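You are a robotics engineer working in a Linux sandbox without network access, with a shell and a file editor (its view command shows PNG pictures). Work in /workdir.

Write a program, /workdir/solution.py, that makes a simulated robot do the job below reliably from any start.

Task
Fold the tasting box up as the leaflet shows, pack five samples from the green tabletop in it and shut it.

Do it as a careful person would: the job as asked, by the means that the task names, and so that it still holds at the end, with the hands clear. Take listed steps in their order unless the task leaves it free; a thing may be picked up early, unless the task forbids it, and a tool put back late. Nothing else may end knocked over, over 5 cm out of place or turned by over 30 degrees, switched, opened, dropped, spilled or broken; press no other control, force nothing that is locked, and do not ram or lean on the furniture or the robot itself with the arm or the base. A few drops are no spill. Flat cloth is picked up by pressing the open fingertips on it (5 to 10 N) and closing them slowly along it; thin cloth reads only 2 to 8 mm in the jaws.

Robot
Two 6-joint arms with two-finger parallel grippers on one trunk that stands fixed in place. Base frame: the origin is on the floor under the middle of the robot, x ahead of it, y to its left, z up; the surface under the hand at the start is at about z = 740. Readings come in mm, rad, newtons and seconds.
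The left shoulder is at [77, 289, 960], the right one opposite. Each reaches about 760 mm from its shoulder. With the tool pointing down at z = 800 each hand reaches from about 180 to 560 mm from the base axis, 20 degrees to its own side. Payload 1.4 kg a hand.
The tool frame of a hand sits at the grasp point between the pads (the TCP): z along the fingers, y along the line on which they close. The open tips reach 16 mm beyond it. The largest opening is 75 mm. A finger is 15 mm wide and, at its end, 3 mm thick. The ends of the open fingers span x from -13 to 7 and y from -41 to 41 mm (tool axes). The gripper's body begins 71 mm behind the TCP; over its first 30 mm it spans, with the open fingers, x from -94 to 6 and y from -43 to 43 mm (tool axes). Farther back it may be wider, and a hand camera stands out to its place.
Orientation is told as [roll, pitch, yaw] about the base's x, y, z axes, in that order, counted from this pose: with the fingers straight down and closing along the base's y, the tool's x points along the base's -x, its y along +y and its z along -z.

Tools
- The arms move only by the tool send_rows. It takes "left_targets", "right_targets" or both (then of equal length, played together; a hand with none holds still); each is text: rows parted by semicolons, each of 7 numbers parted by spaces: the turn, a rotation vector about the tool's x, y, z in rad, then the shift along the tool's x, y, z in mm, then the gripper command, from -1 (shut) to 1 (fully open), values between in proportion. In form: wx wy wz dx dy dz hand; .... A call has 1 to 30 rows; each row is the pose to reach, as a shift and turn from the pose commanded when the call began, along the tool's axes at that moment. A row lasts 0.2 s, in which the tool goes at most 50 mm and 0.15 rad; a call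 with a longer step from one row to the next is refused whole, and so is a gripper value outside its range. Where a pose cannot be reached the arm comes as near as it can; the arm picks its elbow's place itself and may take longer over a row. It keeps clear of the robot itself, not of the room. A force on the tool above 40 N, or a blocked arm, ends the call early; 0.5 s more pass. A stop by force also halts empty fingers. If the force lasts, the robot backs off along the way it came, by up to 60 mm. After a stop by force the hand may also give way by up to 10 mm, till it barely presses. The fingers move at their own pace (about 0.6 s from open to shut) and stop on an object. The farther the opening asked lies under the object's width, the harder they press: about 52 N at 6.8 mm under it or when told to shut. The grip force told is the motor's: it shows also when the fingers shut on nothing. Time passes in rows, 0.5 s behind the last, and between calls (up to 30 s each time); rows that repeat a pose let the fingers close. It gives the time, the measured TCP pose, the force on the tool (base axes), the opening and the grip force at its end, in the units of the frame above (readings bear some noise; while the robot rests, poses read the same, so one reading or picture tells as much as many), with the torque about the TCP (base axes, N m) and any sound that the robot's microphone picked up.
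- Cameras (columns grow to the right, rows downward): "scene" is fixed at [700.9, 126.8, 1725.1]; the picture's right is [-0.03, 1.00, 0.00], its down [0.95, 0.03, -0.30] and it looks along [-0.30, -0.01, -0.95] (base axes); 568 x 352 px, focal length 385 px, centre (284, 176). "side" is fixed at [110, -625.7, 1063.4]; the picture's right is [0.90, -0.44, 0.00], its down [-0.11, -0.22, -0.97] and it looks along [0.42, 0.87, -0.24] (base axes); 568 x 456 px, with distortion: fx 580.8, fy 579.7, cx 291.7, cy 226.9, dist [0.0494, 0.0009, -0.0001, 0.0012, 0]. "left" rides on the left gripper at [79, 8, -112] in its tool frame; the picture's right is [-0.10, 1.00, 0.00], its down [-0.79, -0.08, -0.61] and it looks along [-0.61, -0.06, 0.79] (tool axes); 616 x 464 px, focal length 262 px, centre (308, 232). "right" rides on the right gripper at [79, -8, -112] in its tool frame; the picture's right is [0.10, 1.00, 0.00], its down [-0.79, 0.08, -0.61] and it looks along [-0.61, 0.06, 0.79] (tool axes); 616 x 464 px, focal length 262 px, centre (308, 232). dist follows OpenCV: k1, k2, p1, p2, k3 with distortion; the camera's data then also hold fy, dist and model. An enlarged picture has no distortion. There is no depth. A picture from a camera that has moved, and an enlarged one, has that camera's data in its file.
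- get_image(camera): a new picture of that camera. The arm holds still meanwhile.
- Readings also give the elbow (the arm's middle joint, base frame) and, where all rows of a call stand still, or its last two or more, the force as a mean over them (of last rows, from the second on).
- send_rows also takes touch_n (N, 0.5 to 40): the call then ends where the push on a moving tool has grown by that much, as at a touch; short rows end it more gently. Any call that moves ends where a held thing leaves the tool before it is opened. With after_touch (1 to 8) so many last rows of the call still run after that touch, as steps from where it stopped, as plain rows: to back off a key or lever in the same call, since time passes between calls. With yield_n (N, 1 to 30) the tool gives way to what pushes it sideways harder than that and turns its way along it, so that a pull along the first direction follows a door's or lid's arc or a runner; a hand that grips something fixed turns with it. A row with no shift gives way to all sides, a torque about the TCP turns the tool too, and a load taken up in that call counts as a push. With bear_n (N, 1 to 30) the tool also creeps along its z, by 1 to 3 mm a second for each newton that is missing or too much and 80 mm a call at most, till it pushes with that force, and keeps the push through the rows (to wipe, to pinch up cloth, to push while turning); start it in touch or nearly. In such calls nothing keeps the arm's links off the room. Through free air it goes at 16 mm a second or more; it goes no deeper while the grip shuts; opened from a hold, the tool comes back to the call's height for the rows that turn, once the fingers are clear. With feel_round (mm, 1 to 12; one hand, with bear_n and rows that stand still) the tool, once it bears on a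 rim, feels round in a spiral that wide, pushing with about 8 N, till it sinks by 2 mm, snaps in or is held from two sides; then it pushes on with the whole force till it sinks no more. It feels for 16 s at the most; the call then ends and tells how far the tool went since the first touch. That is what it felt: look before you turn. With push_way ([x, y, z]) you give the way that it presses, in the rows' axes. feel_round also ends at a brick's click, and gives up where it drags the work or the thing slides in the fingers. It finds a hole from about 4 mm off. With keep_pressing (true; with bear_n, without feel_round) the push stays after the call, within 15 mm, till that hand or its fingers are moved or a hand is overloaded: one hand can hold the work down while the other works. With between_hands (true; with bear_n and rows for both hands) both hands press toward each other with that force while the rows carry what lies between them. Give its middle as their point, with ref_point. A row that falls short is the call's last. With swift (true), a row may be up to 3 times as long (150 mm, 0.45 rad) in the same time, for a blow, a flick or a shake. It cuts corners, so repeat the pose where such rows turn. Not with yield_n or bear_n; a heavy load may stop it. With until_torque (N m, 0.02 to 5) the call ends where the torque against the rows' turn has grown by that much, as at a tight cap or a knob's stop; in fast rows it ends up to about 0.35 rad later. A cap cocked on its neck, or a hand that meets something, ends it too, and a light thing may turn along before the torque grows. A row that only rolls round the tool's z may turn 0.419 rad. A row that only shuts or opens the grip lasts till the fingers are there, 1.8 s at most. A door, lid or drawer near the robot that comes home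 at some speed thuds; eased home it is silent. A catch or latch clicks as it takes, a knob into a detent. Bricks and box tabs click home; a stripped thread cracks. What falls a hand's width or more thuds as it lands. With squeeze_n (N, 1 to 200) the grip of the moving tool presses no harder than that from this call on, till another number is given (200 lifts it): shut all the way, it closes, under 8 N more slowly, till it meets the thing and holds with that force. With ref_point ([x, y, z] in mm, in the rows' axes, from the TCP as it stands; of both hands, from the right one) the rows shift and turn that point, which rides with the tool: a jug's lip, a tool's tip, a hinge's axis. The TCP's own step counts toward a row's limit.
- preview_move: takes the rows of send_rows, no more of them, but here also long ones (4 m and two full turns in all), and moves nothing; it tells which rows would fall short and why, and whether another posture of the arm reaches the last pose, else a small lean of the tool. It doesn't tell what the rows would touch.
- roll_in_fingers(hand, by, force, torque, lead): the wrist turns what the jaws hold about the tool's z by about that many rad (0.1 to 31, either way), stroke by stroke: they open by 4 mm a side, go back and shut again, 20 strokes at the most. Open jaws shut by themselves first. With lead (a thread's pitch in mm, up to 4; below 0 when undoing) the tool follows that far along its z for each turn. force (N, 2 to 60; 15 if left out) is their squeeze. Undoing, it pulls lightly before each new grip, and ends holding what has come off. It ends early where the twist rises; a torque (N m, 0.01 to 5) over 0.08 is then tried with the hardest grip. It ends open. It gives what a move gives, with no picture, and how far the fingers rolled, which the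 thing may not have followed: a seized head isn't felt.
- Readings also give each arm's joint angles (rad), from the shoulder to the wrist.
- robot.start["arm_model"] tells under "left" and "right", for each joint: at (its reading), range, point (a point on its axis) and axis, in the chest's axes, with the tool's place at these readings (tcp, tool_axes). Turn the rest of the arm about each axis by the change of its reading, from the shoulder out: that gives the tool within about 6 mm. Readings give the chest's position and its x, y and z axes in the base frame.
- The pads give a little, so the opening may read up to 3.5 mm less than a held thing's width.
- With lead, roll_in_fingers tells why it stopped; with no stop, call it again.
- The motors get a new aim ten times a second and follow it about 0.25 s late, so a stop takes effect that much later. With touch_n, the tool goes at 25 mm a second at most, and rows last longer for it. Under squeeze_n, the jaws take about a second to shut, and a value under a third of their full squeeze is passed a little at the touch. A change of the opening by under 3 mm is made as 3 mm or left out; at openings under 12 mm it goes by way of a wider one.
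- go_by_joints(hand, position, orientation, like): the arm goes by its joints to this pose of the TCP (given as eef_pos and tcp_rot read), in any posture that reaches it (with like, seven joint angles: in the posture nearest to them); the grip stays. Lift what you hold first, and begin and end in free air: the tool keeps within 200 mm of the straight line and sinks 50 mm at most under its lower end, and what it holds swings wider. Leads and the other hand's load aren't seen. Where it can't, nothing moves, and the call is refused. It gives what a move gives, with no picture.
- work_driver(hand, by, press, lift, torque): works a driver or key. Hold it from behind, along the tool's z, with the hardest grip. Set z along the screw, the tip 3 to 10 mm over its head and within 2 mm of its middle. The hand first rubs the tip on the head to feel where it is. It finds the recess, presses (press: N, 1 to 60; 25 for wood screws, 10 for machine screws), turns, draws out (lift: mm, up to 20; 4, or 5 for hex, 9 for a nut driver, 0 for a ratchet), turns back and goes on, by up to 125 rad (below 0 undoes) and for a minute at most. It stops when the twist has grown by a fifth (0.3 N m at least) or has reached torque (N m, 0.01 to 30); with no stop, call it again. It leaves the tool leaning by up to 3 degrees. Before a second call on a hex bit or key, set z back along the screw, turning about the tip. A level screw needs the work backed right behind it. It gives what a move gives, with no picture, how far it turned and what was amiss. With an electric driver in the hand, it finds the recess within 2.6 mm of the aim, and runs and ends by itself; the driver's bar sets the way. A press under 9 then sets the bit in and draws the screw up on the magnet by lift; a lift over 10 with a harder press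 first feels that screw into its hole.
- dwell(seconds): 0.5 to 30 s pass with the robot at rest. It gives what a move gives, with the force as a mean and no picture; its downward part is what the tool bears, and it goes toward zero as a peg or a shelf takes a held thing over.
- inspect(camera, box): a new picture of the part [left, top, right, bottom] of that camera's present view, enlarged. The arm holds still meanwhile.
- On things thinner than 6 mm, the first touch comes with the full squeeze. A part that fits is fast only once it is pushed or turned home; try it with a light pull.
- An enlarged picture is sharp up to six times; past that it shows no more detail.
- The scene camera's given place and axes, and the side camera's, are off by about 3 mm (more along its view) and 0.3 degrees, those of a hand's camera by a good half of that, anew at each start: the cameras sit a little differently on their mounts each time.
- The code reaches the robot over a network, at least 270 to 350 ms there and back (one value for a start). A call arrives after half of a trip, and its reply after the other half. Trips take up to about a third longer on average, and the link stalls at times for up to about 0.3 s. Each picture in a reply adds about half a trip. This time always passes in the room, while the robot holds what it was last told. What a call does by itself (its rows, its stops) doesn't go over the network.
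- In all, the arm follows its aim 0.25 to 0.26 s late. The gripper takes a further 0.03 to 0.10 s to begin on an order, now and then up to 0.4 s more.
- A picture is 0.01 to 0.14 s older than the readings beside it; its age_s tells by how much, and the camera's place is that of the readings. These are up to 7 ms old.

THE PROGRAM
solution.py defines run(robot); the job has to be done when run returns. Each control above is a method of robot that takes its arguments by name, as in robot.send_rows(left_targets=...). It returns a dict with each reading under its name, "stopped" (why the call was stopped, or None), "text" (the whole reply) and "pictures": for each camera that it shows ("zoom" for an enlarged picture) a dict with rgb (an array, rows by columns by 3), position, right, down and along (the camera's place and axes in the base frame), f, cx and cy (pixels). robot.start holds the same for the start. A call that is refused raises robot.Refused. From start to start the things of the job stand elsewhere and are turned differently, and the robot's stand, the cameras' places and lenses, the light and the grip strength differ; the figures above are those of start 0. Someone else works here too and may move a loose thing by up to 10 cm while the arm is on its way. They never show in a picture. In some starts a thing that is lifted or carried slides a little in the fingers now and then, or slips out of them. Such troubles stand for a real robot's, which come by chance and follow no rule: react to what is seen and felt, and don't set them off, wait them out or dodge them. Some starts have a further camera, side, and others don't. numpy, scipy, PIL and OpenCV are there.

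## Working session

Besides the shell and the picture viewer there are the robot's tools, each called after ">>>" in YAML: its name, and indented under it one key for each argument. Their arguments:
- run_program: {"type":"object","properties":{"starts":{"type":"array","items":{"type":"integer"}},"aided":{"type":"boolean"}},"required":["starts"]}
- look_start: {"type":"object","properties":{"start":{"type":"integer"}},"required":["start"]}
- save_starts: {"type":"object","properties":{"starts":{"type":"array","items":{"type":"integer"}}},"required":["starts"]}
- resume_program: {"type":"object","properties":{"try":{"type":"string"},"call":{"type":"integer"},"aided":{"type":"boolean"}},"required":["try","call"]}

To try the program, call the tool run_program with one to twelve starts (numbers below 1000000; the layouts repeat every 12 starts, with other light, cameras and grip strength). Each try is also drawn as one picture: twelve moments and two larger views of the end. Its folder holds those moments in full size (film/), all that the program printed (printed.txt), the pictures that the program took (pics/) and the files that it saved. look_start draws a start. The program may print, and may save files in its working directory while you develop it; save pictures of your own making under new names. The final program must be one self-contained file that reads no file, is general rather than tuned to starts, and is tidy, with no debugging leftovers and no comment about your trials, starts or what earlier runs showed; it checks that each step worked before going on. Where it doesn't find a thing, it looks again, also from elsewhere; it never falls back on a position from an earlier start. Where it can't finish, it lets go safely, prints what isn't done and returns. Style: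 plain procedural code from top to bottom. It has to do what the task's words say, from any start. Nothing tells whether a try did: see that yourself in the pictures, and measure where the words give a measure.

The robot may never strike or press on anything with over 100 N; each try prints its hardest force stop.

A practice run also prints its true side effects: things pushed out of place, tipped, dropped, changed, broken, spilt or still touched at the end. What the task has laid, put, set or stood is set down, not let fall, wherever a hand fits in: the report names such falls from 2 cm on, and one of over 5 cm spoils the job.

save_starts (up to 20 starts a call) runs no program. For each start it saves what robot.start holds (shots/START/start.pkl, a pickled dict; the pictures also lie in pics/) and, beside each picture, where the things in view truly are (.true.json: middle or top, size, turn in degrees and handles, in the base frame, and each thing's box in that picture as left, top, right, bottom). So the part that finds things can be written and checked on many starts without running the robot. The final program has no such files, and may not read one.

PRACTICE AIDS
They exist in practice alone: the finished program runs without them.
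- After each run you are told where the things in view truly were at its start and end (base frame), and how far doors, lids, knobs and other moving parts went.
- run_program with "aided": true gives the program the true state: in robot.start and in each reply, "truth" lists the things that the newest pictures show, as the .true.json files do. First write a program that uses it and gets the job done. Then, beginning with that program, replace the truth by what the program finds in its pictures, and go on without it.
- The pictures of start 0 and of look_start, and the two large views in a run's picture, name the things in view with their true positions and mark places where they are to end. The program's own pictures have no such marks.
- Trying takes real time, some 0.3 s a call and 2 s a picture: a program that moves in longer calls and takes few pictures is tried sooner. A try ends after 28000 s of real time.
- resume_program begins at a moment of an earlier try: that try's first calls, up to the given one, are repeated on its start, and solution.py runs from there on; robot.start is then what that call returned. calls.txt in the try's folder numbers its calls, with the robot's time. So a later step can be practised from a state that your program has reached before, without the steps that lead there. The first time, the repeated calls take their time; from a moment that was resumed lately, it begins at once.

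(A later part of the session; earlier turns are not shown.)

>>> run_program:
  starts: [212,213,214,215,216,217,218,219,220,221,222,223]

```text
start 212: the program ran to its end; ended at 1503 s after 613 calls; force stops 0; side effects: sample was let fall 5 cm into its place; picture: runs/070_start212/film.png
truly, at the start (base frame, mm): tasting box middle [470.0, 35.0, 742.0], turned -5.0 degrees; sample middle [316.0, -150.0, 751.0], turned -101.0 degrees; tasting box inside top [470.0, 36.0, 743.0], turned -5.0 degrees; sample middle [394.0, -260.0, 751.0], turned -84.0 degrees; sample middle [510.0, -228.0, 751.0], turned -93.0 degrees; sample middle [577.0, -328.0, 751.0], turned -118.0 degrees; sample middle [462.0, -241.0, 751.0], turned -93.0 degrees; tasting box left side middle [348.0, 45.0, 742.0], turned to 0.0 degrees (shut 90.0, open 0.0); tasting box left back ear middle [357.0, 146.0, 742.0], turned to 0.0 degrees (shut 90.0, open 0.0); tasting box left front ear middle [340.0, -57.0, 741.0], turned to 0.0 degrees (shut 90.0, open 0.0); salver middle [400.0, -448.0, 750.0], turned -90.0 degrees; tasting box left lid wing middle [376.0, 246.0, 742.0], turned to 0.0 degrees (shut 90.0, open 0.0); tasting box back wall middle [479.0, 136.0, 742.0], turned to -0.0 degrees (shut 90.0, open 0.0); tasting box front wall middle [461.0, -67.0, 741.0], turned to 0.0 degrees (shut 90.0, open 0.0); tasting box wall top middle [459.0, -96.0, 741.0], turned to 0.0 degrees (shut 90.0, open 0.0); tasting box inner wall middle [456.0, -124.0, 741.0], turned to 0.0 degrees (shut 90.0, open 0.0)
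truly, at the end (base frame, mm): tasting box middle [417.0, 80.0, 741.0], turned 1.0 degrees; sample middle [490.0, 82.0, 754.0], turned -84.0 degrees; tasting box inside top [417.0, 82.0, 743.0], turned 1.0 degrees; sample middle [465.0, 81.0, 754.0], turned 96.0 degrees; sample middle [439.0, 85.0, 754.0], turned -84.0 degrees; sample middle [360.0, 82.0, 754.0], turned -87.0 degrees; sample middle [398.0, 88.0, 755.0], turned -73.0 degrees; salver middle [400.0, -448.0, 750.0], turned -90.0 degrees; tasting box left back ear middle [347.0, 152.0, 767.0], turned to 89.4 degrees (shut 90.0, open 0.0); tasting box back wall middle [416.0, 158.0, 767.0], turned to 87.6 degrees (shut 90.0, open 0.0); tasting box right back ear middle [484.0, 155.0, 767.0], turned to 89.7 degrees (shut 90.0, open 0.0); tasting box left lid wing middle [325.0, 82.0, 770.0], turned to 88.0 degrees (shut 90.0, open 0.0)
truly, parts that move: tasting box left side turns from 90 (shut) to 0 (open) degrees: 0 at the start, 0 to 134.5 on the way, 89.6 at the end; tasting box left back ear turns from 90 (shut) to 0 (open) degrees: 0 at the start, -0.7 to 148.1 on the way, 89.4 at the end; tasting box left front ear turns from 90 (shut) to 0 (open) degrees: 0 at the start, -0.8 to 146.5 on the way, 89.6 at the end; tasting box left lid wing turns from 90 (shut) to 0 (open) degrees: 0 at the start, 0 to 147.7 on the way, 88 at the end; tasting box back wall turns from 90 (shut) to 0 (open) degrees: -0 at the start, -1.3 to 90.5 on the way, 87.6 at the end; tasting box front wall turns from 90 (shut) to 0 (open) degrees: 0 at the start, -1.7 to 90.4 on the way, 89.6 at the end; tasting box wall top turns from 90 (shut) to 0 (open) degrees: 0 at the start, -0.1 to 96.7 on the way, 80.8 at the end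; tasting box inner wall turns from 90 (shut) to 0 (open) degrees: 0 at the start, 0 to 111.2 on the way, 98.9 at the end
raising the far side: stopped in row 6 (left hand): the held thing left the tool; the commanded pose is now the measured one; looking again
STAGED 2 A sample was missed or has slipped; looking again
STAGED 1 A sample was missed or has slipped; looking again
STAGED 3 A sample was missed or has slipped; looking again
packing the samples: the right hand cannot reach there; looking again
reached END rs#66 tei#219 ff#266 rbw#294 fwaf#316 ps#354 sl#592 wall 4450

start 213: the program ran to its end; ended at 1104 s after 414 calls; force stops 1, the hardest at 40 N; side effects: none; picture: runs/070_start213/film.png
truly, at the start (base frame, mm): tasting box middle [452.0, 96.0, 741.0], turned 17.0 degrees; sample middle [503.0, -174.0, 751.0], turned -99.0 degrees; tasting box inside top [452.0, 98.0, 743.0], turned 17.0 degrees; sample middle [431.0, -176.0, 751.0], turned -74.0 degrees; sample middle [619.0, -237.0, 751.0], turned -87.0 degrees; sample middle [330.0, -149.0, 751.0], turned -96.0 degrees; sample middle [573.0, -230.0, 751.0], turned -91.0 degrees; tasting box left side middle [335.0, 61.0, 741.0], turned to -0.0 degrees (shut 90.0, open 0.0); tasting box left back ear middle [306.0, 158.0, 741.0], turned to 0.0 degrees (shut 90.0, open 0.0); tasting box left front ear middle [365.0, -37.0, 741.0], turned to -0.0 degrees (shut 90.0, open 0.0); tasting box left lid wing middle [286.0, 257.0, 741.0], turned to 0.0 degrees (shut 90.0, open 0.0); tasting box back wall middle [422.0, 194.0, 741.0], turned to 0.0 degrees (shut 90.0, open 0.0); salver middle [450.0, -398.0, 750.0], turned -90.0 degrees; tasting box front wall middle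 [482.0, -1.0, 741.0], turned to -0.0 degrees (shut 90.0, open 0.0); tasting box wall top middle [490.0, -29.0, 741.0], turned to 0.0 degrees (shut 90.0, open 0.0); tasting box inner wall middle [499.0, -56.0, 741.0], turned to 0.0 degrees (shut 90.0, open 0.0)
truly, at the end (base frame, mm): tasting box middle [420.0, 79.0, 741.0], turned 0.0 degrees; sample middle [488.0, 82.0, 754.0], turned -85.0 degrees; tasting box inside top [420.0, 81.0, 743.0], turned 0.0 degrees; sample middle [461.0, 84.0, 754.0], turned -82.0 degrees; sample middle [430.0, 83.0, 754.0], turned -85.0 degrees; sample middle [403.0, 80.0, 754.0], turned -82.0 degrees; sample middle [367.0, 80.0, 754.0], turned -89.0 degrees; salver middle [450.0, -398.0, 750.0], turned -90.0 degrees; tasting box left back ear middle [351.0, 152.0, 767.0], turned to 89.4 degrees (shut 90.0, open 0.0); tasting box back wall middle [420.0, 157.0, 767.0], turned to 87.4 degrees (shut 90.0, open 0.0); tasting box right back ear middle [488.0, 153.0, 767.0], turned to 89.5 degrees (shut 90.0, open 0.0); tasting box left lid wing middle [327.0, 82.0, 775.0], turned to 87.8 degrees (shut 90.0, open 0.0); tasting box left side middle [323.0, 78.0, 767.0], turned to 89.2 degrees (shut 90.0, open 0.0); tasting box lid middle [420.0, 86.0, 794.0], turned to 91.4 degrees (shut 90.0, open 0.0)
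truly, parts that move: tasting box left side turns from 90 (shut) to 0 (open) degrees: -0 at the start, -0 to 133.6 on the way, 89.2 at the end; tasting box left back ear turns from 90 (shut) to 0 (open) degrees: 0 at the start, -0.2 to 148.5 on the way, 89.4 at the end; tasting box left front ear turns from 90 (shut) to 0 (open) degrees: -0 at the start, -1.2 to 146.2 on the way, 89.6 at the end; tasting box left lid wing turns from 90 (shut) to 0 (open) degrees: 0 at the start, 0 to 146.1 on the way, 87.8 at the end; tasting box back wall turns from 90 (shut) to 0 (open) degrees: 0 at the start, -1.6 to 90.5 on the way, 87.4 at the end; tasting box front wall turns from 90 (shut) to 0 (open) degrees: -0 at the start, -2.6 to 90.4 on the way, 89.5 at the end; tasting box wall top turns from 90 (shut) to 0 (open) degrees: 0 at the start, -0.1 to 97.8 on the way, 80.3 at the end; tasting box inner wall turns from 90 (shut) to 0 (open) degrees: 0 at the start, -0.2 to 110.1 on the way, 98.8 at the end
raising the near side: stopped in row 20 (left hand): the force on the tool passed its limit at 40 N (the readings are from after the stop); the commanded pose is now the measured one; looking again
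reached END rs#69 tei#186 ff#233 rbw#257 fwaf#279 ps#318 sl#390 wall 3479

start 214: the program ran to its end; ended at 1082 s after 425 calls; force stops 2, the hardest at 40 N; side effects: none; picture: runs/070_start214/film.png
truly, at the start (base frame, mm): tasting box middle [499.0, 162.0, 741.0], turned 6.0 degrees; sample middle [616.0, -125.0, 751.0], turned -87.0 degrees; tasting box inside top [499.0, 164.0, 743.0], turned 6.0 degrees; sample middle [379.0, -109.0, 751.0], turned -89.0 degrees; sample middle [472.0, -94.0, 751.0], turned -104.0 degrees; sample middle [554.0, -96.0, 751.0], turned -76.0 degrees; sample middle [669.0, -68.0, 751.0], turned -97.0 degrees; tasting box left side middle [378.0, 150.0, 741.0], turned to -0.0 degrees (shut 90.0, open 0.0); tasting box left back ear middle [368.0, 251.0, 741.0], turned to 0.0 degrees (shut 90.0, open 0.0); tasting box left front ear middle [388.0, 48.0, 741.0], turned to -0.0 degrees (shut 90.0, open 0.0); tasting box back wall middle [489.0, 264.0, 741.0], turned to 0.0 degrees (shut 90.0, open 0.0); tasting box left lid wing middle [368.0, 353.0, 741.0], turned to 0.0 degrees (shut 90.0, open 0.0); tasting box front wall middle [509.0, 60.0, 741.0], turned to -0.0 degrees (shut 90.0, open 0.0); tasting box lid middle [479.0, 361.0, 741.0], turned to 0.0 degrees (shut 90.0, open 0.0); tasting box wall top middle [512.0, 32.0, 741.0], turned to 0.0 degrees (shut 90.0, open 0.0); tasting box inner wall middle [515.0, 3.0, 741.0], turned to 0.0 degrees (shut 90.0, open 0.0)
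truly, at the end (base frame, mm): tasting box middle [428.0, 80.0, 741.0], turned 0.0 degrees; sample middle [496.0, 79.0, 754.0], turned -87.0 degrees; tasting box inside top [428.0, 82.0, 743.0], turned 0.0 degrees; sample middle [464.0, 86.0, 754.0], turned -86.0 degrees; sample middle [439.0, 81.0, 754.0], turned -84.0 degrees; sample middle [407.0, 83.0, 754.0], turned -86.0 degrees; sample middle [371.0, 80.0, 754.0], turned -88.0 degrees; salver middle [500.0, -298.0, 750.0], turned -90.0 degrees; tasting box left back ear middle [360.0, 153.0, 767.0], turned to 89.5 degrees (shut 90.0, open 0.0); tasting box back wall middle [428.0, 158.0, 767.0], turned to 87.3 degrees (shut 90.0, open 0.0); tasting box right back ear middle [496.0, 154.0, 767.0], turned to 89.5 degrees (shut 90.0, open 0.0); tasting box left lid wing middle [335.0, 83.0, 777.0], turned to 88.0 degrees (shut 90.0, open 0.0); tasting box left side middle [332.0, 80.0, 767.0], turned to 90.1 degrees (shut 90.0, open 0.0); tasting box lid middle [428.0, 87.0, 796.0], turned to 89.8 degrees (shut 90.0, open 0.0)
truly, parts that move: tasting box left side turns from 90 (shut) to 0 (open) degrees: -0 at the start, -0 to 134.4 on the way, 90.1 at the end; tasting box left back ear turns from 90 (shut) to 0 (open) degrees: 0 at the start, -0.7 to 148.2 on the way, 89.5 at the end; tasting box left front ear turns from 90 (shut) to 0 (open) degrees: -0 at the start, -1 to 146.9 on the way, 89.6 at the end; tasting box back wall turns from 90 (shut) to 0 (open) degrees: 0 at the start, -1.3 to 90.5 on the way, 87.3 at the end; tasting box left lid wing turns from 90 (shut) to 0 (open) degrees: 0 at the start, -2.7 to 148.8 on the way, 88 at the end; tasting box front wall turns from 90 (shut) to 0 (open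) degrees: -0 at the start, -2 to 90.4 on the way, 89.5 at the end; tasting box lid turns from 90 (shut) to 0 (open) degrees: 0 at the start, -8.1 to 89.8 on the way, 89.8 at the end; tasting box wall top turns from 90 (shut) to 0 (open) degrees: 0 at the start, -0.1 to 98 on the way, 79.3 at the end
raising the far side: stopped in row 5 (left hand): the force on the tool passed its limit at 40 N (the readings are from after the stop); the commanded pose is now the measured one; looking again
raising the far side: stopped in row 2 (left hand): the force on the tool passed its limit at 40 N (the readings are from after the stop); the commanded pose is now the measured one; looking again
reached END rs#67 tei#185 ff#232 rbw#255 fwaf#277 ps#315 sl#404 wall 3653

start 215: the program ran to its end; ended at 1251 s after 477 calls; force stops 0; side effects: none; picture: runs/070_start215/film.png
truly, at the start (base frame, mm): tasting box middle [405.0, 178.0, 741.0], turned 19.0 degrees; sample middle [314.0, -92.0, 751.0], turned -101.0 degrees; tasting box inside top [404.0, 179.0, 743.0], turned 19.0 degrees; sample middle [377.0, -121.0, 751.0], turned -103.0 degrees; sample middle [547.0, -116.0, 751.0], turned -121.0 degrees; sample middle [440.0, -89.0, 751.0], turned -99.0 degrees; sample middle [239.0, -81.0, 751.0], turned -101.0 degrees; tasting box left side middle [289.0, 138.0, 741.0], turned to -0.0 degrees (shut 90.0, open 0.0); tasting box left front ear middle [323.0, 41.0, 741.0], turned to -0.0 degrees (shut 90.0, open 0.0); tasting box left back ear middle [256.0, 234.0, 741.0], turned to 0.0 degrees (shut 90.0, open 0.0); tasting box front wall middle [438.0, 81.0, 741.0], turned to -0.0 degrees (shut 90.0, open 0.0); tasting box back wall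 middle [371.0, 274.0, 741.0], turned to 0.0 degrees (shut 90.0, open 0.0); tasting box wall top middle [448.0, 54.0, 741.0], turned to 0.0 degrees (shut 90.0, open 0.0); tasting box inner wall middle [457.0, 27.0, 741.0], turned to 0.0 degrees (shut 90.0, open 0.0); salver middle [350.0, -298.0, 750.0], turned -90.0 degrees; tasting box left lid wing middle [233.0, 333.0, 741.0], turned to 0.0 degrees (shut 90.0, open 0.0)
truly, at the end (base frame, mm): tasting box middle [425.0, 78.0, 741.0], turned 1.0 degrees; sample middle [491.0, 77.0, 754.0], turned -88.0 degrees; tasting box inside top [425.0, 79.0, 743.0], turned 1.0 degrees; sample middle [464.0, 75.0, 754.0], turned -84.0 degrees; sample middle [438.0, 78.0, 754.0], turned -85.0 degrees; sample middle [407.0, 77.0, 754.0], turned -84.0 degrees; sample middle [371.0, 74.0, 754.0], turned -89.0 degrees; salver middle [350.0, -298.0, 750.0], turned -90.0 degrees; tasting box left back ear middle [356.0, 150.0, 767.0], turned to 89.4 degrees (shut 90.0, open 0.0); tasting box back wall middle [424.0, 155.0, 767.0], turned to 87.4 degrees (shut 90.0, open 0.0); tasting box right back ear middle [493.0, 152.0, 767.0], turned to 89.4 degrees (shut 90.0, open 0.0); tasting box left lid wing middle [333.0, 80.0, 774.0], turned to 88.5 degrees (shut 90.0, open 0.0)
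truly, parts that move: tasting box left side turns from 90 (shut) to 0 (open) degrees: -0 at the start, -0 to 131.9 on the way, 89.4 at the end; tasting box left front ear turns from 90 (shut) to 0 (open) degrees: -0 at the start, -0.7 to 147 on the way, 89.6 at the end; tasting box left back ear turns from 90 (shut) to 0 (open) degrees: 0 at the start, -0.2 to 148.4 on the way, 89.4 at the end; tasting box front wall turns from 90 (shut) to 0 (open) degrees: -0 at the start, -1.7 to 90.4 on the way, 89.5 at the end; tasting box back wall turns from 90 (shut) to 0 (open) degrees: 0 at the start, -1.5 to 90.5 on the way, 87.4 at the end; tasting box wall top turns from 90 (shut) to 0 (open) degrees: 0 at the start, -0.1 to 98.3 on the way, 80.1 at the end; tasting box inner wall turns from 90 (shut) to 0 (open) degrees: 0 at the start, 0 to 110.1 on the way, 99 at the end; tasting box left lid wing turns from 90 (shut) to 0 (open) degrees: 0 at the start, 0 to 151 on the way, 88.5 at the end
raising the near side: stopped in row 5 (left hand): the held thing left the tool; the commanded pose is now the measured one; looking again
reached END rs#66 tei#211 ff#256 rbw#279 fwaf#303 ps#342 sl#413 wall 4233

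start 216: the program ran to its end; ended at 1105 s after 414 calls; force stops 0; side effects: none; picture: runs/070_start216/film.png
truly, at the start (base frame, mm): tasting box middle [419.0, 137.0, 741.0], turned 5.0 degrees; sample middle [547.0, -97.0, 751.0], turned -93.0 degrees; tasting box inside top [418.0, 139.0, 743.0], turned 5.0 degrees; sample middle [363.0, -113.0, 751.0], turned -84.0 degrees; sample middle [502.0, -109.0, 751.0], turned -87.0 degrees; sample middle [447.0, -107.0, 751.0], turned -86.0 degrees; sample middle [621.0, -152.0, 751.0], turned -75.0 degrees; tasting box left side middle [297.0, 127.0, 741.0], turned to -0.0 degrees (shut 90.0, open 0.0); tasting box left front ear middle [306.0, 24.0, 741.0], turned to -0.0 degrees (shut 90.0, open 0.0); tasting box front wall middle [427.0, 35.0, 741.0], turned to -0.0 degrees (shut 90.0, open 0.0); tasting box left back ear middle [288.0, 228.0, 741.0], turned to 0.0 degrees (shut 90.0, open 0.0); tasting box wall top middle [430.0, 6.0, 741.0], turned to 0.0 degrees (shut 90.0, open 0.0); tasting box back wall middle [410.0, 239.0, 741.0], turned to 0.0 degrees (shut 90.0, open 0.0); tasting box inner wall middle [432.0, -22.0, 741.0], turned to 0.0 degrees (shut 90.0, open 0.0); tasting box right side middle [540.0, 147.0, 741.0], turned to -0.0 degrees (shut 90.0, open 0.0); tasting box left lid wing middle [291.0, 329.0, 741.0], turned to 0.0 degrees (shut 90.0, open 0.0)
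truly, at the end (base frame, mm): tasting box middle [418.0, 79.0, 741.0], turned -1.0 degrees; sample middle [485.0, 81.0, 754.0], turned -87.0 degrees; tasting box inside top [418.0, 81.0, 743.0], turned -1.0 degrees; sample middle [459.0, 80.0, 754.0], turned -83.0 degrees; sample middle [429.0, 80.0, 754.0], turned -85.0 degrees; sample middle [399.0, 84.0, 754.0], turned -83.0 degrees; sample middle [363.0, 83.0, 754.0], turned -88.0 degrees; salver middle [450.0, -298.0, 750.0], turned -90.0 degrees; tasting box left back ear middle [351.0, 153.0, 767.0], turned to 89.4 degrees (shut 90.0, open 0.0); tasting box back wall middle [419.0, 157.0, 767.0], turned to 87.5 degrees (shut 90.0, open 0.0); tasting box right back ear middle [487.0, 152.0, 767.0], turned to 89.5 degrees (shut 90.0, open 0.0); tasting box left lid wing middle [326.0, 84.0, 774.0], turned to 88.4 degrees (shut 90.0, open 0.0)
truly, parts that move: tasting box left side turns from 90 (shut) to 0 (open) degrees: -0 at the start, -0 to 134.6 on the way, 89.2 at the end; tasting box left front ear turns from 90 (shut) to 0 (open) degrees: -0 at the start, -0.8 to 147 on the way, 89.6 at the end; tasting box front wall turns from 90 (shut) to 0 (open) degrees: -0 at the start, -2.6 to 90.4 on the way, 89.5 at the end; tasting box left back ear turns from 90 (shut) to 0 (open) degrees: 0 at the start, -0.7 to 148.1 on the way, 89.4 at the end; tasting box wall top turns from 90 (shut) to 0 (open) degrees: 0 at the start, -0.1 to 97.7 on the way, 81.1 at the end; tasting box back wall turns from 90 (shut) to 0 (open) degrees: 0 at the start, -1.3 to 90.5 on the way, 87.5 at the end; tasting box inner wall turns from 90 (shut) to 0 (open) degrees: 0 at the start, 0 to 110.3 on the way, 98.1 at the end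; tasting box right side turns from 90 (shut) to 0 (open) degrees: -0 at the start, -0 to 134.3 on the way, 88.9 at the end
reached END rs#67 tei#165 ff#211 rbw#234 fwaf#258 ps#296 sl#368 wall 3734

start 217: the program ran to its end; ended at 1502 s after 604 calls; force stops 0; side effects: tb sample4 was dropped, not set down; tb sample5 was dropped, not set down; sample was let fall 8 cm into its place; sample was let fall 8 cm into its place; picture: runs/070_start217/film.png
truly, at the start (base frame, mm): tasting box middle [448.0, 135.0, 741.0], turned 7.0 degrees; sample middle [459.0, -127.0, 751.0], turned -95.0 degrees; tasting box inside top [448.0, 137.0, 743.0], turned 7.0 degrees; sample middle [586.0, -145.0, 751.0], turned -96.0 degrees; sample middle [337.0, -111.0, 751.0], turned -96.0 degrees; sample middle [277.0, -69.0, 751.0], turned -82.0 degrees; sample middle [523.0, -116.0, 751.0], turned -88.0 degrees; tasting box left side middle [327.0, 120.0, 741.0], turned to -0.0 degrees (shut 90.0, open 0.0); tasting box left front ear middle [340.0, 18.0, 741.0], turned to -0.0 degrees (shut 90.0, open 0.0); tasting box left back ear middle [314.0, 221.0, 741.0], turned to 0.0 degrees (shut 90.0, open 0.0); tasting box front wall middle [461.0, 34.0, 741.0], turned to -0.0 degrees (shut 90.0, open 0.0); salver middle [400.0, -298.0, 750.0], turned -90.0 degrees; tasting box wall top middle [464.0, 5.0, 741.0], turned to 0.0 degrees (shut 90.0, open 0.0); tasting box inner wall middle [468.0, -23.0, 741.0], turned to 0.0 degrees (shut 90.0, open 0.0); tasting box back wall middle [435.0, 237.0, 741.0], turned to 0.0 degrees (shut 90.0, open 0.0); tasting box left lid wing middle [312.0, 322.0, 741.0], turned to 0.0 degrees (shut 90.0, open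 0.0)
truly, at the end (base frame, mm): tasting box middle [419.0, 90.0, 741.0], turned 0.0 degrees; sample middle [488.0, 93.0, 754.0], turned -85.0 degrees; tasting box inside top [419.0, 92.0, 743.0], turned 0.0 degrees; sample middle [457.0, 93.0, 754.0], turned 95.0 degrees; sample middle [429.0, 94.0, 754.0], turned -85.0 degrees; sample middle [393.0, 94.0, 754.0], turned -91.0 degrees; sample middle [357.0, 120.0, 754.0], turned 93.0 degrees; salver middle [400.0, -298.0, 750.0], turned -90.0 degrees; tasting box left back ear middle [351.0, 164.0, 767.0], turned to 89.4 degrees (shut 90.0, open 0.0); tasting box back wall middle [419.0, 168.0, 767.0], turned to 87.4 degrees (shut 90.0, open 0.0); tasting box right back ear middle [487.0, 164.0, 767.0], turned to 89.6 degrees (shut 90.0, open 0.0); tasting box left lid wing middle [327.0, 94.0, 774.0], turned to 88.6 degrees (shut 90.0, open 0.0)
truly, parts that move: tasting box left side turns from 90 (shut) to 0 (open) degrees: -0 at the start, -0 to 132.4 on the way, 89.1 at the end; tasting box left front ear turns from 90 (shut) to 0 (open) degrees: -0 at the start, -0.9 to 147 on the way, 89.6 at the end; tasting box left back ear turns from 90 (shut) to 0 (open) degrees: 0 at the start, -0.7 to 147.8 on the way, 89.4 at the end; tasting box front wall turns from 90 (shut) to 0 (open) degrees: -0 at the start, -2 to 90.5 on the way, 89.5 at the end; tasting box wall top turns from 90 (shut) to 0 (open) degrees: 0 at the start, -0.2 to 98.4 on the way, 80.5 at the end; tasting box inner wall turns from 90 (shut) to 0 (open) degrees: 0 at the start, 0 to 109.9 on the way, 98.7 at the end; tasting box back wall turns from 90 (shut) to 0 (open) degrees: 0 at the start, -1.3 to 90.5 on the way, 87.4 at the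 end; tasting box left lid wing turns from 90 (shut) to 0 (open) degrees: 0 at the start, 0 to 149.8 on the way, 88.6 at the end
raising the far side: stopped in row 6 (left hand): the held thing left the tool; the commanded pose is now the measured one; looking again
STAGED 2 A sample was missed or has slipped; looking again
packing the samples: stopped in row 10 (right hand): the held thing left the tool; the commanded pose is now the measured one; looking again
A sample was missed or has slipped; looking again
STAGED 0 A sample was missed or has slipped; looking again
STAGED 2 A sample was missed or has slipped; looking again
reached END rs#68 tei#187 ff#235 rbw#258 fwaf#281 ps#320 sl#578 wall 4329

start 218: the program ran to its end; ended at 1267 s after 506 calls; force stops 1, the hardest at 40 N; side effects: none; picture: runs/070_start218/film.png
truly, at the start (base frame, mm): tasting box middle [327.0, 119.0, 741.0], turned 11.0 degrees; sample middle [339.0, -158.0, 751.0], turned -73.0 degrees; tasting box inside top [326.0, 121.0, 743.0], turned 11.0 degrees; sample middle [242.0, -139.0, 751.0], turned -70.0 degrees; sample middle [460.0, -127.0, 751.0], turned -93.0 degrees; sample middle [410.0, -180.0, 751.0], turned -86.0 degrees; sample middle [515.0, -108.0, 751.0], turned -90.0 degrees; tasting box inner wall middle [358.0, -37.0, 741.0], turned to 0.0 degrees (shut 90.0, open 0.0); tasting box left side middle [207.0, 95.0, 741.0], turned to -0.0 degrees (shut 90.0, open 0.0); tasting box wall top middle [353.0, -9.0, 741.0], turned to 0.0 degrees (shut 90.0, open 0.0); tasting box left front ear middle [227.0, -6.0, 741.0], turned to -0.0 degrees (shut 90.0, open 0.0); tasting box front wall middle [347.0, 19.0, 741.0], turned to -0.0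 degrees (shut 90.0, open 0.0); salver middle [350.0, -348.0, 750.0], turned -90.0 degrees; tasting box left back ear middle [187.0, 195.0, 741.0], turned to 0.0 degrees (shut 90.0, open 0.0); tasting box back wall middle [306.0, 219.0, 741.0], turned to 0.0 degrees (shut 90.0, open 0.0); tasting box right front ear middle [467.0, 43.0, 741.0], turned to -0.0 degrees (shut 90.0, open 0.0)
truly, at the end (base frame, mm): tasting box middle [426.0, 77.0, 741.0], turned 0.0 degrees; sample middle [492.0, 76.0, 754.0], turned -94.0 degrees; tasting box inside top [426.0, 78.0, 743.0], turned 0.0 degrees; sample middle [464.0, 77.0, 754.0], turned 92.0 degrees; sample middle [433.0, 77.0, 754.0], turned -87.0 degrees; sample middle [369.0, 79.0, 754.0], turned -90.0 degrees; sample middle [407.0, 78.0, 754.0], turned -83.0 degrees; salver middle [350.0, -348.0, 750.0], turned -90.0 degrees; tasting box left back ear middle [359.0, 151.0, 767.0], turned to 89.4 degrees (shut 90.0, open 0.0); tasting box back wall middle [427.0, 154.0, 767.0], turned to 87.5 degrees (shut 90.0, open 0.0); tasting box right back ear middle [495.0, 149.0, 767.0], turned to 89.6 degrees (shut 90.0, open 0.0); tasting box left lid wing middle [334.0, 81.0, 774.0], turned to 88.7 degrees (shut 90.0, open 0.0); tasting box left side middle [330.0, 77.0, 767.0], turned to 89.3 degrees (shut 90.0, open 0.0)
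truly, parts that move: tasting box inner wall turns from 90 (shut) to 0 (open) degrees: 0 at the start, 0 to 109.9 on the way, 99 at the end; tasting box left side turns from 90 (shut) to 0 (open) degrees: -0 at the start, -0 to 134.7 on the way, 89.3 at the end; tasting box wall top turns from 90 (shut) to 0 (open) degrees: 0 at the start, -0.1 to 97.9 on the way, 80.2 at the end; tasting box left front ear turns from 90 (shut) to 0 (open) degrees: -0 at the start, -0.9 to 147 on the way, 89.6 at the end; tasting box front wall turns from 90 (shut) to 0 (open) degrees: -0 at the start, -1.9 to 90.6 on the way, 89.5 at the end; tasting box left back ear turns from 90 (shut) to 0 (open) degrees: 0 at the start, -0.9 to 148.2 on the way, 89.4 at the end; tasting box back wall turns from 90 (shut) to 0 (open) degrees: 0 at the start, -1.2 to 90.5 on the way, 87.5 at the end; tasting box right front ear turns from 90 (shut) to 0 (open) degrees: -0 at the start, -0 to 140.2 on the way, 89.6 at the end
raising the far side: stopped in row 6 (left hand): the force on the tool passed its limit at 40 N (the readings are from after the stop); the commanded pose is now the measured one; looking again
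STAGED 2 A sample was missed or has slipped; looking again
STAGED 1 A sample was missed or has slipped; looking again
STAGED 1 A sample was missed or has slipped; looking again
reached END rs#66 tei#187 ff#232 rbw#255 fwaf#277 ps#314 sl#482 wall 3892

start 219: the program ran to its end; ended at 823 s after 329 calls; force stops 1, the hardest at 40 N; side effects: none; picture: runs/070_start219/film.png
truly, at the start (base frame, mm): tasting box middle [504.0, 191.0, 741.0], turned 16.0 degrees; sample middle [406.0, -59.0, 751.0], turned -86.0 degrees; tasting box inside top [504.0, 193.0, 743.0], turned 16.0 degrees; sample middle [486.0, -72.0, 751.0], turned -96.0 degrees; sample middle [719.0, 3.0, 751.0], turned -88.0 degrees; sample middle [596.0, -65.0, 751.0], turned -109.0 degrees; sample middle [535.0, -68.0, 751.0], turned -94.0 degrees; tasting box left side middle [387.0, 157.0, 741.0], turned to -0.0 degrees (shut 90.0, open 0.0); tasting box left back ear middle [359.0, 255.0, 741.0], turned to 0.0 degrees (shut 90.0, open 0.0); tasting box left front ear middle [415.0, 59.0, 741.0], turned to -0.0 degrees (shut 90.0, open 0.0); tasting box left lid wing middle [342.0, 355.0, 741.0], turned to 0.0 degrees (shut 90.0, open 0.0); tasting box back wall middle [476.0, 289.0, 741.0], turned to 0.0 degrees (shut 90.0, open 0.0); tasting box front wall middle [533.0, 93.0, 741.0], turned to -0.0 degrees (shut 90.0, open 0.0); tasting box wall top middle [540.0, 65.0, 741.0], turned to 0.0 degrees (shut 90.0, open 0.0); salver middle [500.0, -248.0, 750.0], turned -90.0 degrees; tasting box inner wall middle [548.0, 38.0, 741.0], turned to 0.0 degrees (shut 90.0, open 0.0)
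truly, at the end (base frame, mm): tasting box middle [464.0, 79.0, 742.0], turned 0.0 degrees; sample middle [403.0, -80.0, 751.0], turned -90.0 degrees; tasting box inside top [464.0, 81.0, 743.0], turned 0.0 degrees; sample middle [490.0, -95.0, 751.0], turned -90.0 degrees; sample middle [719.0, 3.0, 751.0], turned -88.0 degrees; sample middle [596.0, -65.0, 751.0], turned -109.0 degrees; sample middle [535.0, -80.0, 751.0], turned -92.0 degrees; tasting box inner wall middle [463.0, -17.0, 810.0], turned to 34.9 degrees (shut 90.0, open 0.0); tasting box wall top middle [463.0, -30.0, 785.0], turned to 34.5 degrees (shut 90.0, open 0.0); tasting box front wall middle [463.0, -14.0, 762.0], turned to 51.2 degrees (shut 90.0, open 0.0); tasting box left front ear middle [388.0, 2.0, 774.0], turned to 81.8 degrees (shut 90.0, open 0.0); tasting box right front ear middle [536.0, 0.0, 772.0], turned to 79.6 degrees (shut 90.0, open 0.0); tasting box left back ear middle [388.0, 155.0, 774.0], turned to 85.3 degrees (shut 90.0, open 0.0); tasting box left side middle [360.0, 80.0, 766.0], turned to 74.0 degrees (shut 90.0, open 0.0); tasting box right side middle [565.0, 78.0, 767.0], turned to 80.3 degrees (shut 90.0, open 0.0); tasting box back wall middle [465.0, 181.0, 742.0], turned to -0.0 degrees (shut 90.0, open 0.0)
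truly, parts that move: tasting box left side turns from 90 (shut) to 0 (open) degrees: -0 at the start, -0 to 125.1 on the way, 74 at the end; tasting box left back ear turns from 90 (shut) to 0 (open) degrees: 0 at the start, -0.4 to 148 on the way, 85.3 at the end; tasting box left front ear turns from 90 (shut) to 0 (open) degrees: -0 at the start, -0.8 to 146.5 on the way, 81.8 at the end; tasting box left lid wing turns from 90 (shut) to 0 (open) degrees: 0 at the start, 0 to 0.1 on the way, 0.1 at the end; tasting box back wall turns from 90 (shut) to 0 (open) degrees: 0 at the start, -1.8 to 1.3 on the way, -0 at the end; tasting box front wall turns from 90 (shut) to 0 (open) degrees: -0 at the start, -2.8 to 90.6 on the way, 51.2 at the end; tasting box wall top turns from 90 (shut) to 0 (open) degrees: 0 at the start, -0.1 to 97.4 on the way, 34.5 at the end; tasting box inner wall turns from 90 (shut) to 0 (open) degrees: 0 at the start, 0 to 72.3 on the way, 34.9 at the end
turning the ears in: the right hand cannot reach there; looking again
folding the front wall: the right hand cannot reach there; looking again
folding the front wall: stopped in row 8 (right hand): the held thing left the tool; the commanded pose is now the measured one; looking again
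folding the front wall: the right hand cannot reach there; looking again
folding the front wall: stopped in row 2 (right hand): the force on the tool passed its limit at 40 N (the readings are from after the stop); the commanded pose is now the measured one; looking again
STUCK in fold_front folding the front wall rs#67 tei#214 ff#264

start 220: the program ran to its end; ended at 1225 s after 458 calls; force stops 0; side effects: none; picture: runs/070_start220/film.png
truly, at the start (base frame, mm): tasting box middle [342.0, -18.0, 741.0], turned 6.0 degrees; sample middle [471.0, -257.0, 751.0], turned -91.0 degrees; tasting box inside top [342.0, -16.0, 743.0], turned 6.0 degrees; sample middle [251.0, -246.0, 751.0], turned -72.0 degrees; sample middle [412.0, -264.0, 751.0], turned -92.0 degrees; sample middle [540.0, -306.0, 751.0], turned -108.0 degrees; sample middle [338.0, -270.0, 751.0], turned -101.0 degrees; tasting box left side middle [220.0, -31.0, 741.0], turned to 0.0 degrees (shut 90.0, open 0.0); tasting box left back ear middle [209.0, 70.0, 741.0], turned to 0.0 degrees (shut 90.0, open 0.0); tasting box back wall middle [330.0, 84.0, 741.0], turned to 0.0 degrees (shut 90.0, open 0.0); tasting box left front ear middle [232.0, -133.0, 741.0], turned to -0.0 degrees (shut 90.0, open 0.0); tasting box front wall middle [353.0, -119.0, 741.0], turned to -0.0 degrees (shut 90.0, open 0.0); salver middle [350.0, -448.0, 750.0], turned -90.0 degrees; tasting box wall top middle [357.0, -148.0, 741.0], turned to 0.0 degrees (shut 90.0, open 0.0); tasting box left lid wing middle [208.0, 171.0, 741.0], turned to 0.0 degrees (shut 90.0, open 0.0); tasting box lid middle [319.0, 180.0, 741.0], turned to 0.0 degrees (shut 90.0, open 0.0)
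truly, at the end (base frame, mm): tasting box middle [421.0, 86.0, 741.0], turned 0.0 degrees; sample middle [486.0, 87.0, 754.0], turned -88.0 degrees; tasting box inside top [421.0, 88.0, 743.0], turned 0.0 degrees; sample middle [461.0, 89.0, 754.0], turned 92.0 degrees; sample middle [434.0, 86.0, 754.0], turned -82.0 degrees; sample middle [401.0, 84.0, 754.0], turned -86.0 degrees; sample middle [363.0, 87.0, 755.0], turned 92.0 degrees; salver middle [350.0, -448.0, 750.0], turned -90.0 degrees; tasting box left back ear middle [352.0, 159.0, 767.0], turned to 89.4 degrees (shut 90.0, open 0.0); tasting box back wall middle [420.0, 164.0, 767.0], turned to 87.3 degrees (shut 90.0, open 0.0); tasting box right back ear middle [489.0, 160.0, 767.0], turned to 89.5 degrees (shut 90.0, open 0.0); tasting box left lid wing middle [328.0, 89.0, 776.0], turned to 88.0 degrees (shut 90.0, open 0.0); tasting box left side middle [324.0, 86.0, 767.0], turned to 89.6 degrees (shut 90.0, open 0.0); tasting box lid middle [421.0, 93.0, 796.0], turned to 90.2 degrees (shut 90.0, open 0.0)
truly, parts that move: tasting box left side turns from 90 (shut) to 0 (open) degrees: 0 at the start, 0 to 134.9 on the way, 89.6 at the end; tasting box left back ear turns from 90 (shut) to 0 (open) degrees: 0 at the start, -1.4 to 147.9 on the way, 89.4 at the end; tasting box back wall turns from 90 (shut) to 0 (open) degrees: 0 at the start, -1.4 to 90.5 on the way, 87.3 at the end; tasting box left front ear turns from 90 (shut) to 0 (open) degrees: -0 at the start, -1.4 to 146.8 on the way, 89.6 at the end; tasting box front wall turns from 90 (shut) to 0 (open) degrees: -0 at the start, -5.9 to 90.5 on the way, 89.5 at the end; tasting box wall top turns from 90 (shut) to 0 (open)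 degrees: 0 at the start, -0.2 to 98.5 on the way, 79.7 at the end; tasting box left lid wing turns from 90 (shut) to 0 (open) degrees: 0 at the start, -1.9 to 149.9 on the way, 88 at the end; tasting box lid turns from 90 (shut) to 0 (open) degrees: 0 at the start, -7.7 to 90.2 on the way, 90.2 at the end
STAGED 2 A sample was missed or has slipped; looking again
packing the samples: the sample is not where it was; looking again
STAGED 1 A sample was missed or has slipped; looking again
STAGED 1 A sample was missed or has slipped; looking again
reached END rs#67 tei#184 ff#221 rbw#244 fwaf#267 ps#306 sl#435 wall 3775

start 221: the program ran to its end; ended at 1384 s after 560 calls; force stops 0; side effects: sample was let fall 4 cm into its place; picture: runs/070_start221/film.png
truly, at the start (base frame, mm): tasting box middle [530.0, 31.0, 741.0], turned 20.0 degrees; sample middle [467.0, -202.0, 751.0], turned -81.0 degrees; tasting box inside top [530.0, 32.0, 743.0], turned 20.0 degrees; sample middle [710.0, -226.0, 751.0], turned -119.0 degrees; sample middle [535.0, -242.0, 751.0], turned -89.0 degrees; sample middle [395.0, -220.0, 751.0], turned -100.0 degrees; sample middle [606.0, -278.0, 751.0], turned -116.0 degrees; tasting box left back ear middle [381.0, 86.0, 741.0], turned to 0.0 degrees (shut 90.0, open 0.0); tasting box left side middle [415.0, -10.0, 741.0], turned to -0.0 degrees (shut 90.0, open 0.0); tasting box left front ear middle [450.0, -107.0, 741.0], turned to -0.0 degrees (shut 90.0, open 0.0); tasting box left lid wing middle [357.0, 184.0, 741.0], turned to 0.0 degrees (shut 90.0, open 0.0); tasting box back wall middle [496.0, 127.0, 741.0], turned to 0.0 degrees (shut 90.0, open 0.0); tasting box lid middle [463.0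, 219.0, 741.0], turned to 0.0 degrees (shut 90.0, open 0.0); tasting box inner wall middle [584.0, -119.0, 741.0], turned to 0.0 degrees (shut 90.0, open 0.0); tasting box wall top middle [574.0, -93.0, 741.0], turned to 0.0 degrees (shut 90.0, open 0.0); tasting box front wall middle [565.0, -65.0, 741.0], turned to -0.0 degrees (shut 90.0, open 0.0)
truly, at the end (base frame, mm): tasting box middle [449.0, 62.0, 741.0], turned 3.0 degrees; sample middle [515.0, 71.0, 754.0], turned -86.0 degrees; tasting box inside top [449.0, 64.0, 743.0], turned 3.0 degrees; sample middle [489.0, 64.0, 754.0], turned 95.0 degrees; sample middle [457.0, 67.0, 754.0], turned -84.0 degrees; sample middle [422.0, 62.0, 755.0], turned -88.0 degrees; sample middle [463.0, 42.0, 777.0], turned -102.0 degrees; salver middle [500.0, -448.0, 750.0], turned -90.0 degrees; tasting box left back ear middle [377.0, 133.0, 767.0], turned to 89.4 degrees (shut 90.0, open 0.0); tasting box back wall middle [445.0, 140.0, 767.0], turned to 87.2 degrees (shut 90.0, open 0.0)
truly, parts that move: tasting box left back ear turns from 90 (shut) to 0 (open) degrees: 0 at the start, -1.1 to 147.6 on the way, 89.4 at the end; tasting box left side turns from 90 (shut) to 0 (open) degrees: -0 at the start, -0 to 134.8 on the way, 89 at the end; tasting box left front ear turns from 90 (shut) to 0 (open) degrees: -0 at the start, -1.1 to 146.5 on the way, 89.6 at the end; tasting box left lid wing turns from 90 (shut) to 0 (open) degrees: 0 at the start, -0.3 to 149.3 on the way, 88.6 at the end; tasting box back wall turns from 90 (shut) to 0 (open) degrees: 0 at the start, -1.3 to 90.5 on the way, 87.2 at the end; tasting box lid turns from 90 (shut) to 0 (open) degrees: 0 at the start, -8.1 to 89.4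 on the way, 89.4 at the end; tasting box inner wall turns from 90 (shut) to 0 (open) degrees: 0 at the start, 0 to 110.5 on the way, 98.9 at the end; tasting box wall top turns from 90 (shut) to 0 (open) degrees: 0 at the start, -0.1 to 97.9 on the way, 80.4 at the end
raising the far side: stopped in row 6 (left hand): the held thing left the tool; the commanded pose is now the measured one; looking again
STAGED 2 A sample was missed or has slipped; looking again
STAGED 1 A sample was missed or has slipped; looking again
packing the samples: a pose was out of reach; looking again
reached END rs#69 tei#180 ff#225 rbw#247 fwaf#271 ps#309 sl#522 wall 4398

start 222: the program ran to its end; ended at 1293 s after 490 calls; force stops 0; side effects: none; picture: runs/070_start222/film.png
truly, at the start (base frame, mm): tasting box middle [487.0, 185.0, 741.0], turned -1.0 degrees; sample middle [570.0, -114.0, 751.0], turned -87.0 degrees; tasting box inside top [487.0, 187.0, 743.0], turned -1.0 degrees; sample middle [435.0, -125.0, 751.0], turned -100.0 degrees; sample middle [355.0, -50.0, 751.0], turned -76.0 degrees; sample middle [646.0, -100.0, 751.0], turned -72.0 degrees; sample middle [509.0, -81.0, 751.0], turned -97.0 degrees; tasting box left side middle [365.0, 188.0, 741.0], turned to -0.0 degrees (shut 90.0, open 0.0); tasting box left back ear middle [367.0, 290.0, 741.0], turned to 0.0 degrees (shut 90.0, open 0.0); tasting box left front ear middle [363.0, 85.0, 741.0], turned to -0.0 degrees (shut 90.0, open 0.0); salver middle [450.0, -298.0, 750.0], turned -90.0 degrees; tasting box back wall middle [489.0, 287.0, 741.0], turned to 0.0 degrees (shut 90.0, open 0.0); tasting box front wall middle [485.0, 83.0, 741.0], turned to -0.0 degrees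 (shut 90.0, open 0.0); tasting box wall top middle [484.0, 54.0, 741.0], turned to 0.0 degrees (shut 90.0, open 0.0); tasting box left lid wing middle [380.0, 390.0, 741.0], turned to 0.0 degrees (shut 90.0, open 0.0); tasting box inner wall middle [484.0, 26.0, 741.0], turned to 0.0 degrees (shut 90.0, open 0.0)
truly, at the end (base frame, mm): tasting box middle [422.0, 95.0, 741.0], turned 1.0 degrees; sample middle [489.0, 96.0, 754.0], turned -89.0 degrees; tasting box inside top [422.0, 97.0, 743.0], turned 1.0 degrees; sample middle [461.0, 100.0, 754.0], turned -82.0 degrees; sample middle [434.0, 98.0, 754.0], turned -83.0 degrees; sample middle [402.0, 98.0, 754.0], turned -84.0 degrees; sample middle [367.0, 94.0, 754.0], turned -88.0 degrees; salver middle [450.0, -298.0, 750.0], turned -90.0 degrees; tasting box left back ear middle [353.0, 168.0, 767.0], turned to 89.4 degrees (shut 90.0, open 0.0); tasting box back wall middle [421.0, 173.0, 767.0], turned to 87.5 degrees (shut 90.0, open 0.0); tasting box right back ear middle [490.0, 169.0, 767.0], turned to 89.6 degrees (shut 90.0, open 0.0); tasting box left lid wing middle [330.0, 98.0, 773.0], turned to 89.1 degrees (shut 90.0, open 0.0); tasting box left side middle [325.0, 94.0, 767.0], turned to 89.2 degrees (shut 90.0, open 0.0); tasting box lid middle [422.0, 102.0, 793.0], turned to 92.2 degrees (shut 90.0, open 0.0)
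truly, parts that move: tasting box left side turns from 90 (shut) to 0 (open) degrees: -0 at the start, -0 to 134.3 on the way, 89.2 at the end; tasting box left back ear turns from 90 (shut) to 0 (open) degrees: 0 at the start, -1.4 to 148.3 on the way, 89.4 at the end; tasting box left front ear turns from 90 (shut) to 0 (open) degrees: -0 at the start, -0.6 to 146.4 on the way, 89.6 at the end; tasting box back wall turns from 90 (shut) to 0 (open) degrees: 0 at the start, -2.1 to 90.5 on the way, 87.5 at the end; tasting box front wall turns from 90 (shut) to 0 (open) degrees: -0 at the start, -4.5 to 90.5 on the way, 89.5 at the end; tasting box wall top turns from 90 (shut) to 0 (open) degrees: 0 at the start, -0.3 to 98.2 on the way, 82.3 at the end; tasting box left lid wing turns from 90 (shut) to 0 (open) degrees: 0 at the start, -0.9 to 150.2 on the way, 89.1 at the end; tasting box inner wall turns from 90 (shut) to 0 (open) degrees: 0 at the start, -0.2 to 110.7 on the way, 96.8 at the end
reached END rs#67 tei#221 ff#291 rbw#319 fwaf#342 ps#381 sl#468 wall 4039

start 223: the program ran to its end; ended at 946 s after 367 calls; force stops 2, the hardest at 40 N; side effects: none; picture: runs/070_start223/film.png
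truly, at the start (base frame, mm): tasting box middle [348.0, 45.0, 741.0], turned -21.0 degrees; sample middle [540.0, -226.0, 751.0], turned -100.0 degrees; tasting box inside top [349.0, 47.0, 743.0], turned -21.0 degrees; sample middle [423.0, -194.0, 751.0], turned -61.0 degrees; sample middle [256.0, -227.0, 751.0], turned -97.0 degrees; sample middle [516.0, -102.0, 751.0], turned -88.0 degrees; sample middle [323.0, -228.0, 751.0], turned -91.0 degrees; tasting box left side middle [234.0, 88.0, 741.0], turned to -0.0 degrees (shut 90.0, open 0.0); tasting box back wall middle [384.0, 141.0, 741.0], turned to 0.0 degrees (shut 90.0, open 0.0); tasting box front wall middle [312.0, -51.0, 741.0], turned to -0.0 degrees (shut 90.0, open 0.0); tasting box left back ear middle [270.0, 183.0, 741.0], turned to 0.0 degrees (shut 90.0, open 0.0); tasting box left front ear middle [198.0, -8.0, 741.0], turned to -0.0 degrees (shut 90.0, open 0.0); tasting box wall top middle [302.0, -78.0, 741.0], turned to 0.0 degrees (shut 90.0, open 0.0); tasting box inner wall middle [292.0, -104.0, 741.0], turned to 0.0 degrees (shut 90.0, open 0.0); tasting box right front ear middle [426.0, -94.0, 741.0], turned to -0.0 degrees (shut 90.0, open 0.0); tasting box right side middle [462.0, 2.0, 741.0], turned to -0.0 degrees (shut 90.0, open 0.0)
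truly, at the end (base frame, mm): tasting box middle [413.0, 71.0, 742.0], turned 5.0 degrees; sample middle [540.0, -226.0, 751.0], turned -100.0 degrees; tasting box inside top [413.0, 73.0, 743.0], turned 5.0 degrees; sample middle [423.0, -194.0, 751.0], turned -61.0 degrees; sample middle [256.0, -227.0, 751.0], turned -97.0 degrees; sample middle [516.0, -102.0, 751.0], turned -88.0 degrees; sample middle [323.0, -228.0, 751.0], turned -91.0 degrees; tasting box inner wall middle [422.0, -35.0, 813.0], turned to 23.5 degrees (shut 90.0, open 0.0); tasting box wall top middle [422.0, -38.0, 785.0], turned to 22.5 degrees (shut 90.0, open 0.0); tasting box left back ear middle [334.0, 143.0, 771.0], turned to 79.8 degrees (shut 90.0, open 0.0); tasting box front wall middle [421.0, -21.0, 762.0], turned to 51.7 degrees (shut 90.0, open 0.0); tasting box right front ear middle [496.0, -1.0, 774.0], turned to 77.9 degrees (shut 90.0, open 0.0); tasting box left side middle [313.0, 63.0, 767.0], turned to 80.2 degrees (shut 90.0, open 0.0); tasting box left front ear middle [348.0, -12.0, 772.0], turned to 81.8 degrees (shut 90.0, open 0.0); tasting box right side middle [517.0, 80.0, 766.0], turned to 73.2 degrees (shut 90.0, open 0.0); tasting box back wall middle [405.0, 173.0, 742.0], turned to -0.0 degrees (shut 90.0, open 0.0)
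truly, parts that move: tasting box left side turns from 90 (shut) to 0 (open) degrees: -0 at the start, -0 to 134.6 on the way, 80.2 at the end; tasting box back wall turns from 90 (shut) to 0 (open) degrees: 0 at the start, 0 to 0.7 on the way, -0 at the end; tasting box front wall turns from 90 (shut) to 0 (open) degrees: -0 at the start, -2 to 91.4 on the way, 51.7 at the end; tasting box left back ear turns from 90 (shut) to 0 (open) degrees: 0 at the start, -1.4 to 147.7 on the way, 79.8 at the end; tasting box left front ear turns from 90 (shut) to 0 (open) degrees: -0 at the start, -0.8 to 146.4 on the way, 81.8 at the end; tasting box wall top turns from 90 (shut) to 0 (open) degrees: 0 at the start, -0.2 to 97.2 on the way, 22.5 at the end; tasting box inner wall turns from 90 (shut) to 0 (open) degrees: 0 at the start, -0.1 to 115 on the way, 23.5 at the end; tasting box right front ear turns from 90 (shut) to 0 (open) degrees: -0 at the start, -2.9 to 140.5 on the way, 77.9 at the end
raising the far side: the left hand cannot reach there; looking again
raising the sides: the left hand cannot reach there; looking again
raising the near side: stopped in row 7 (left hand): the force on the tool passed its limit at 40 N (the readings are from after the stop); the commanded pose is now the measured one; looking again
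folding the front wall: stopped in row 8 (left hand): the force on the tool passed its limit at 40 N (the readings are from after the stop); the commanded pose is now the measured one; looking again
folding the front wall: the inner wall does not go down; looking again
STUCK in fold_front folding the front wall rs#66 tei#194 ff#234
```

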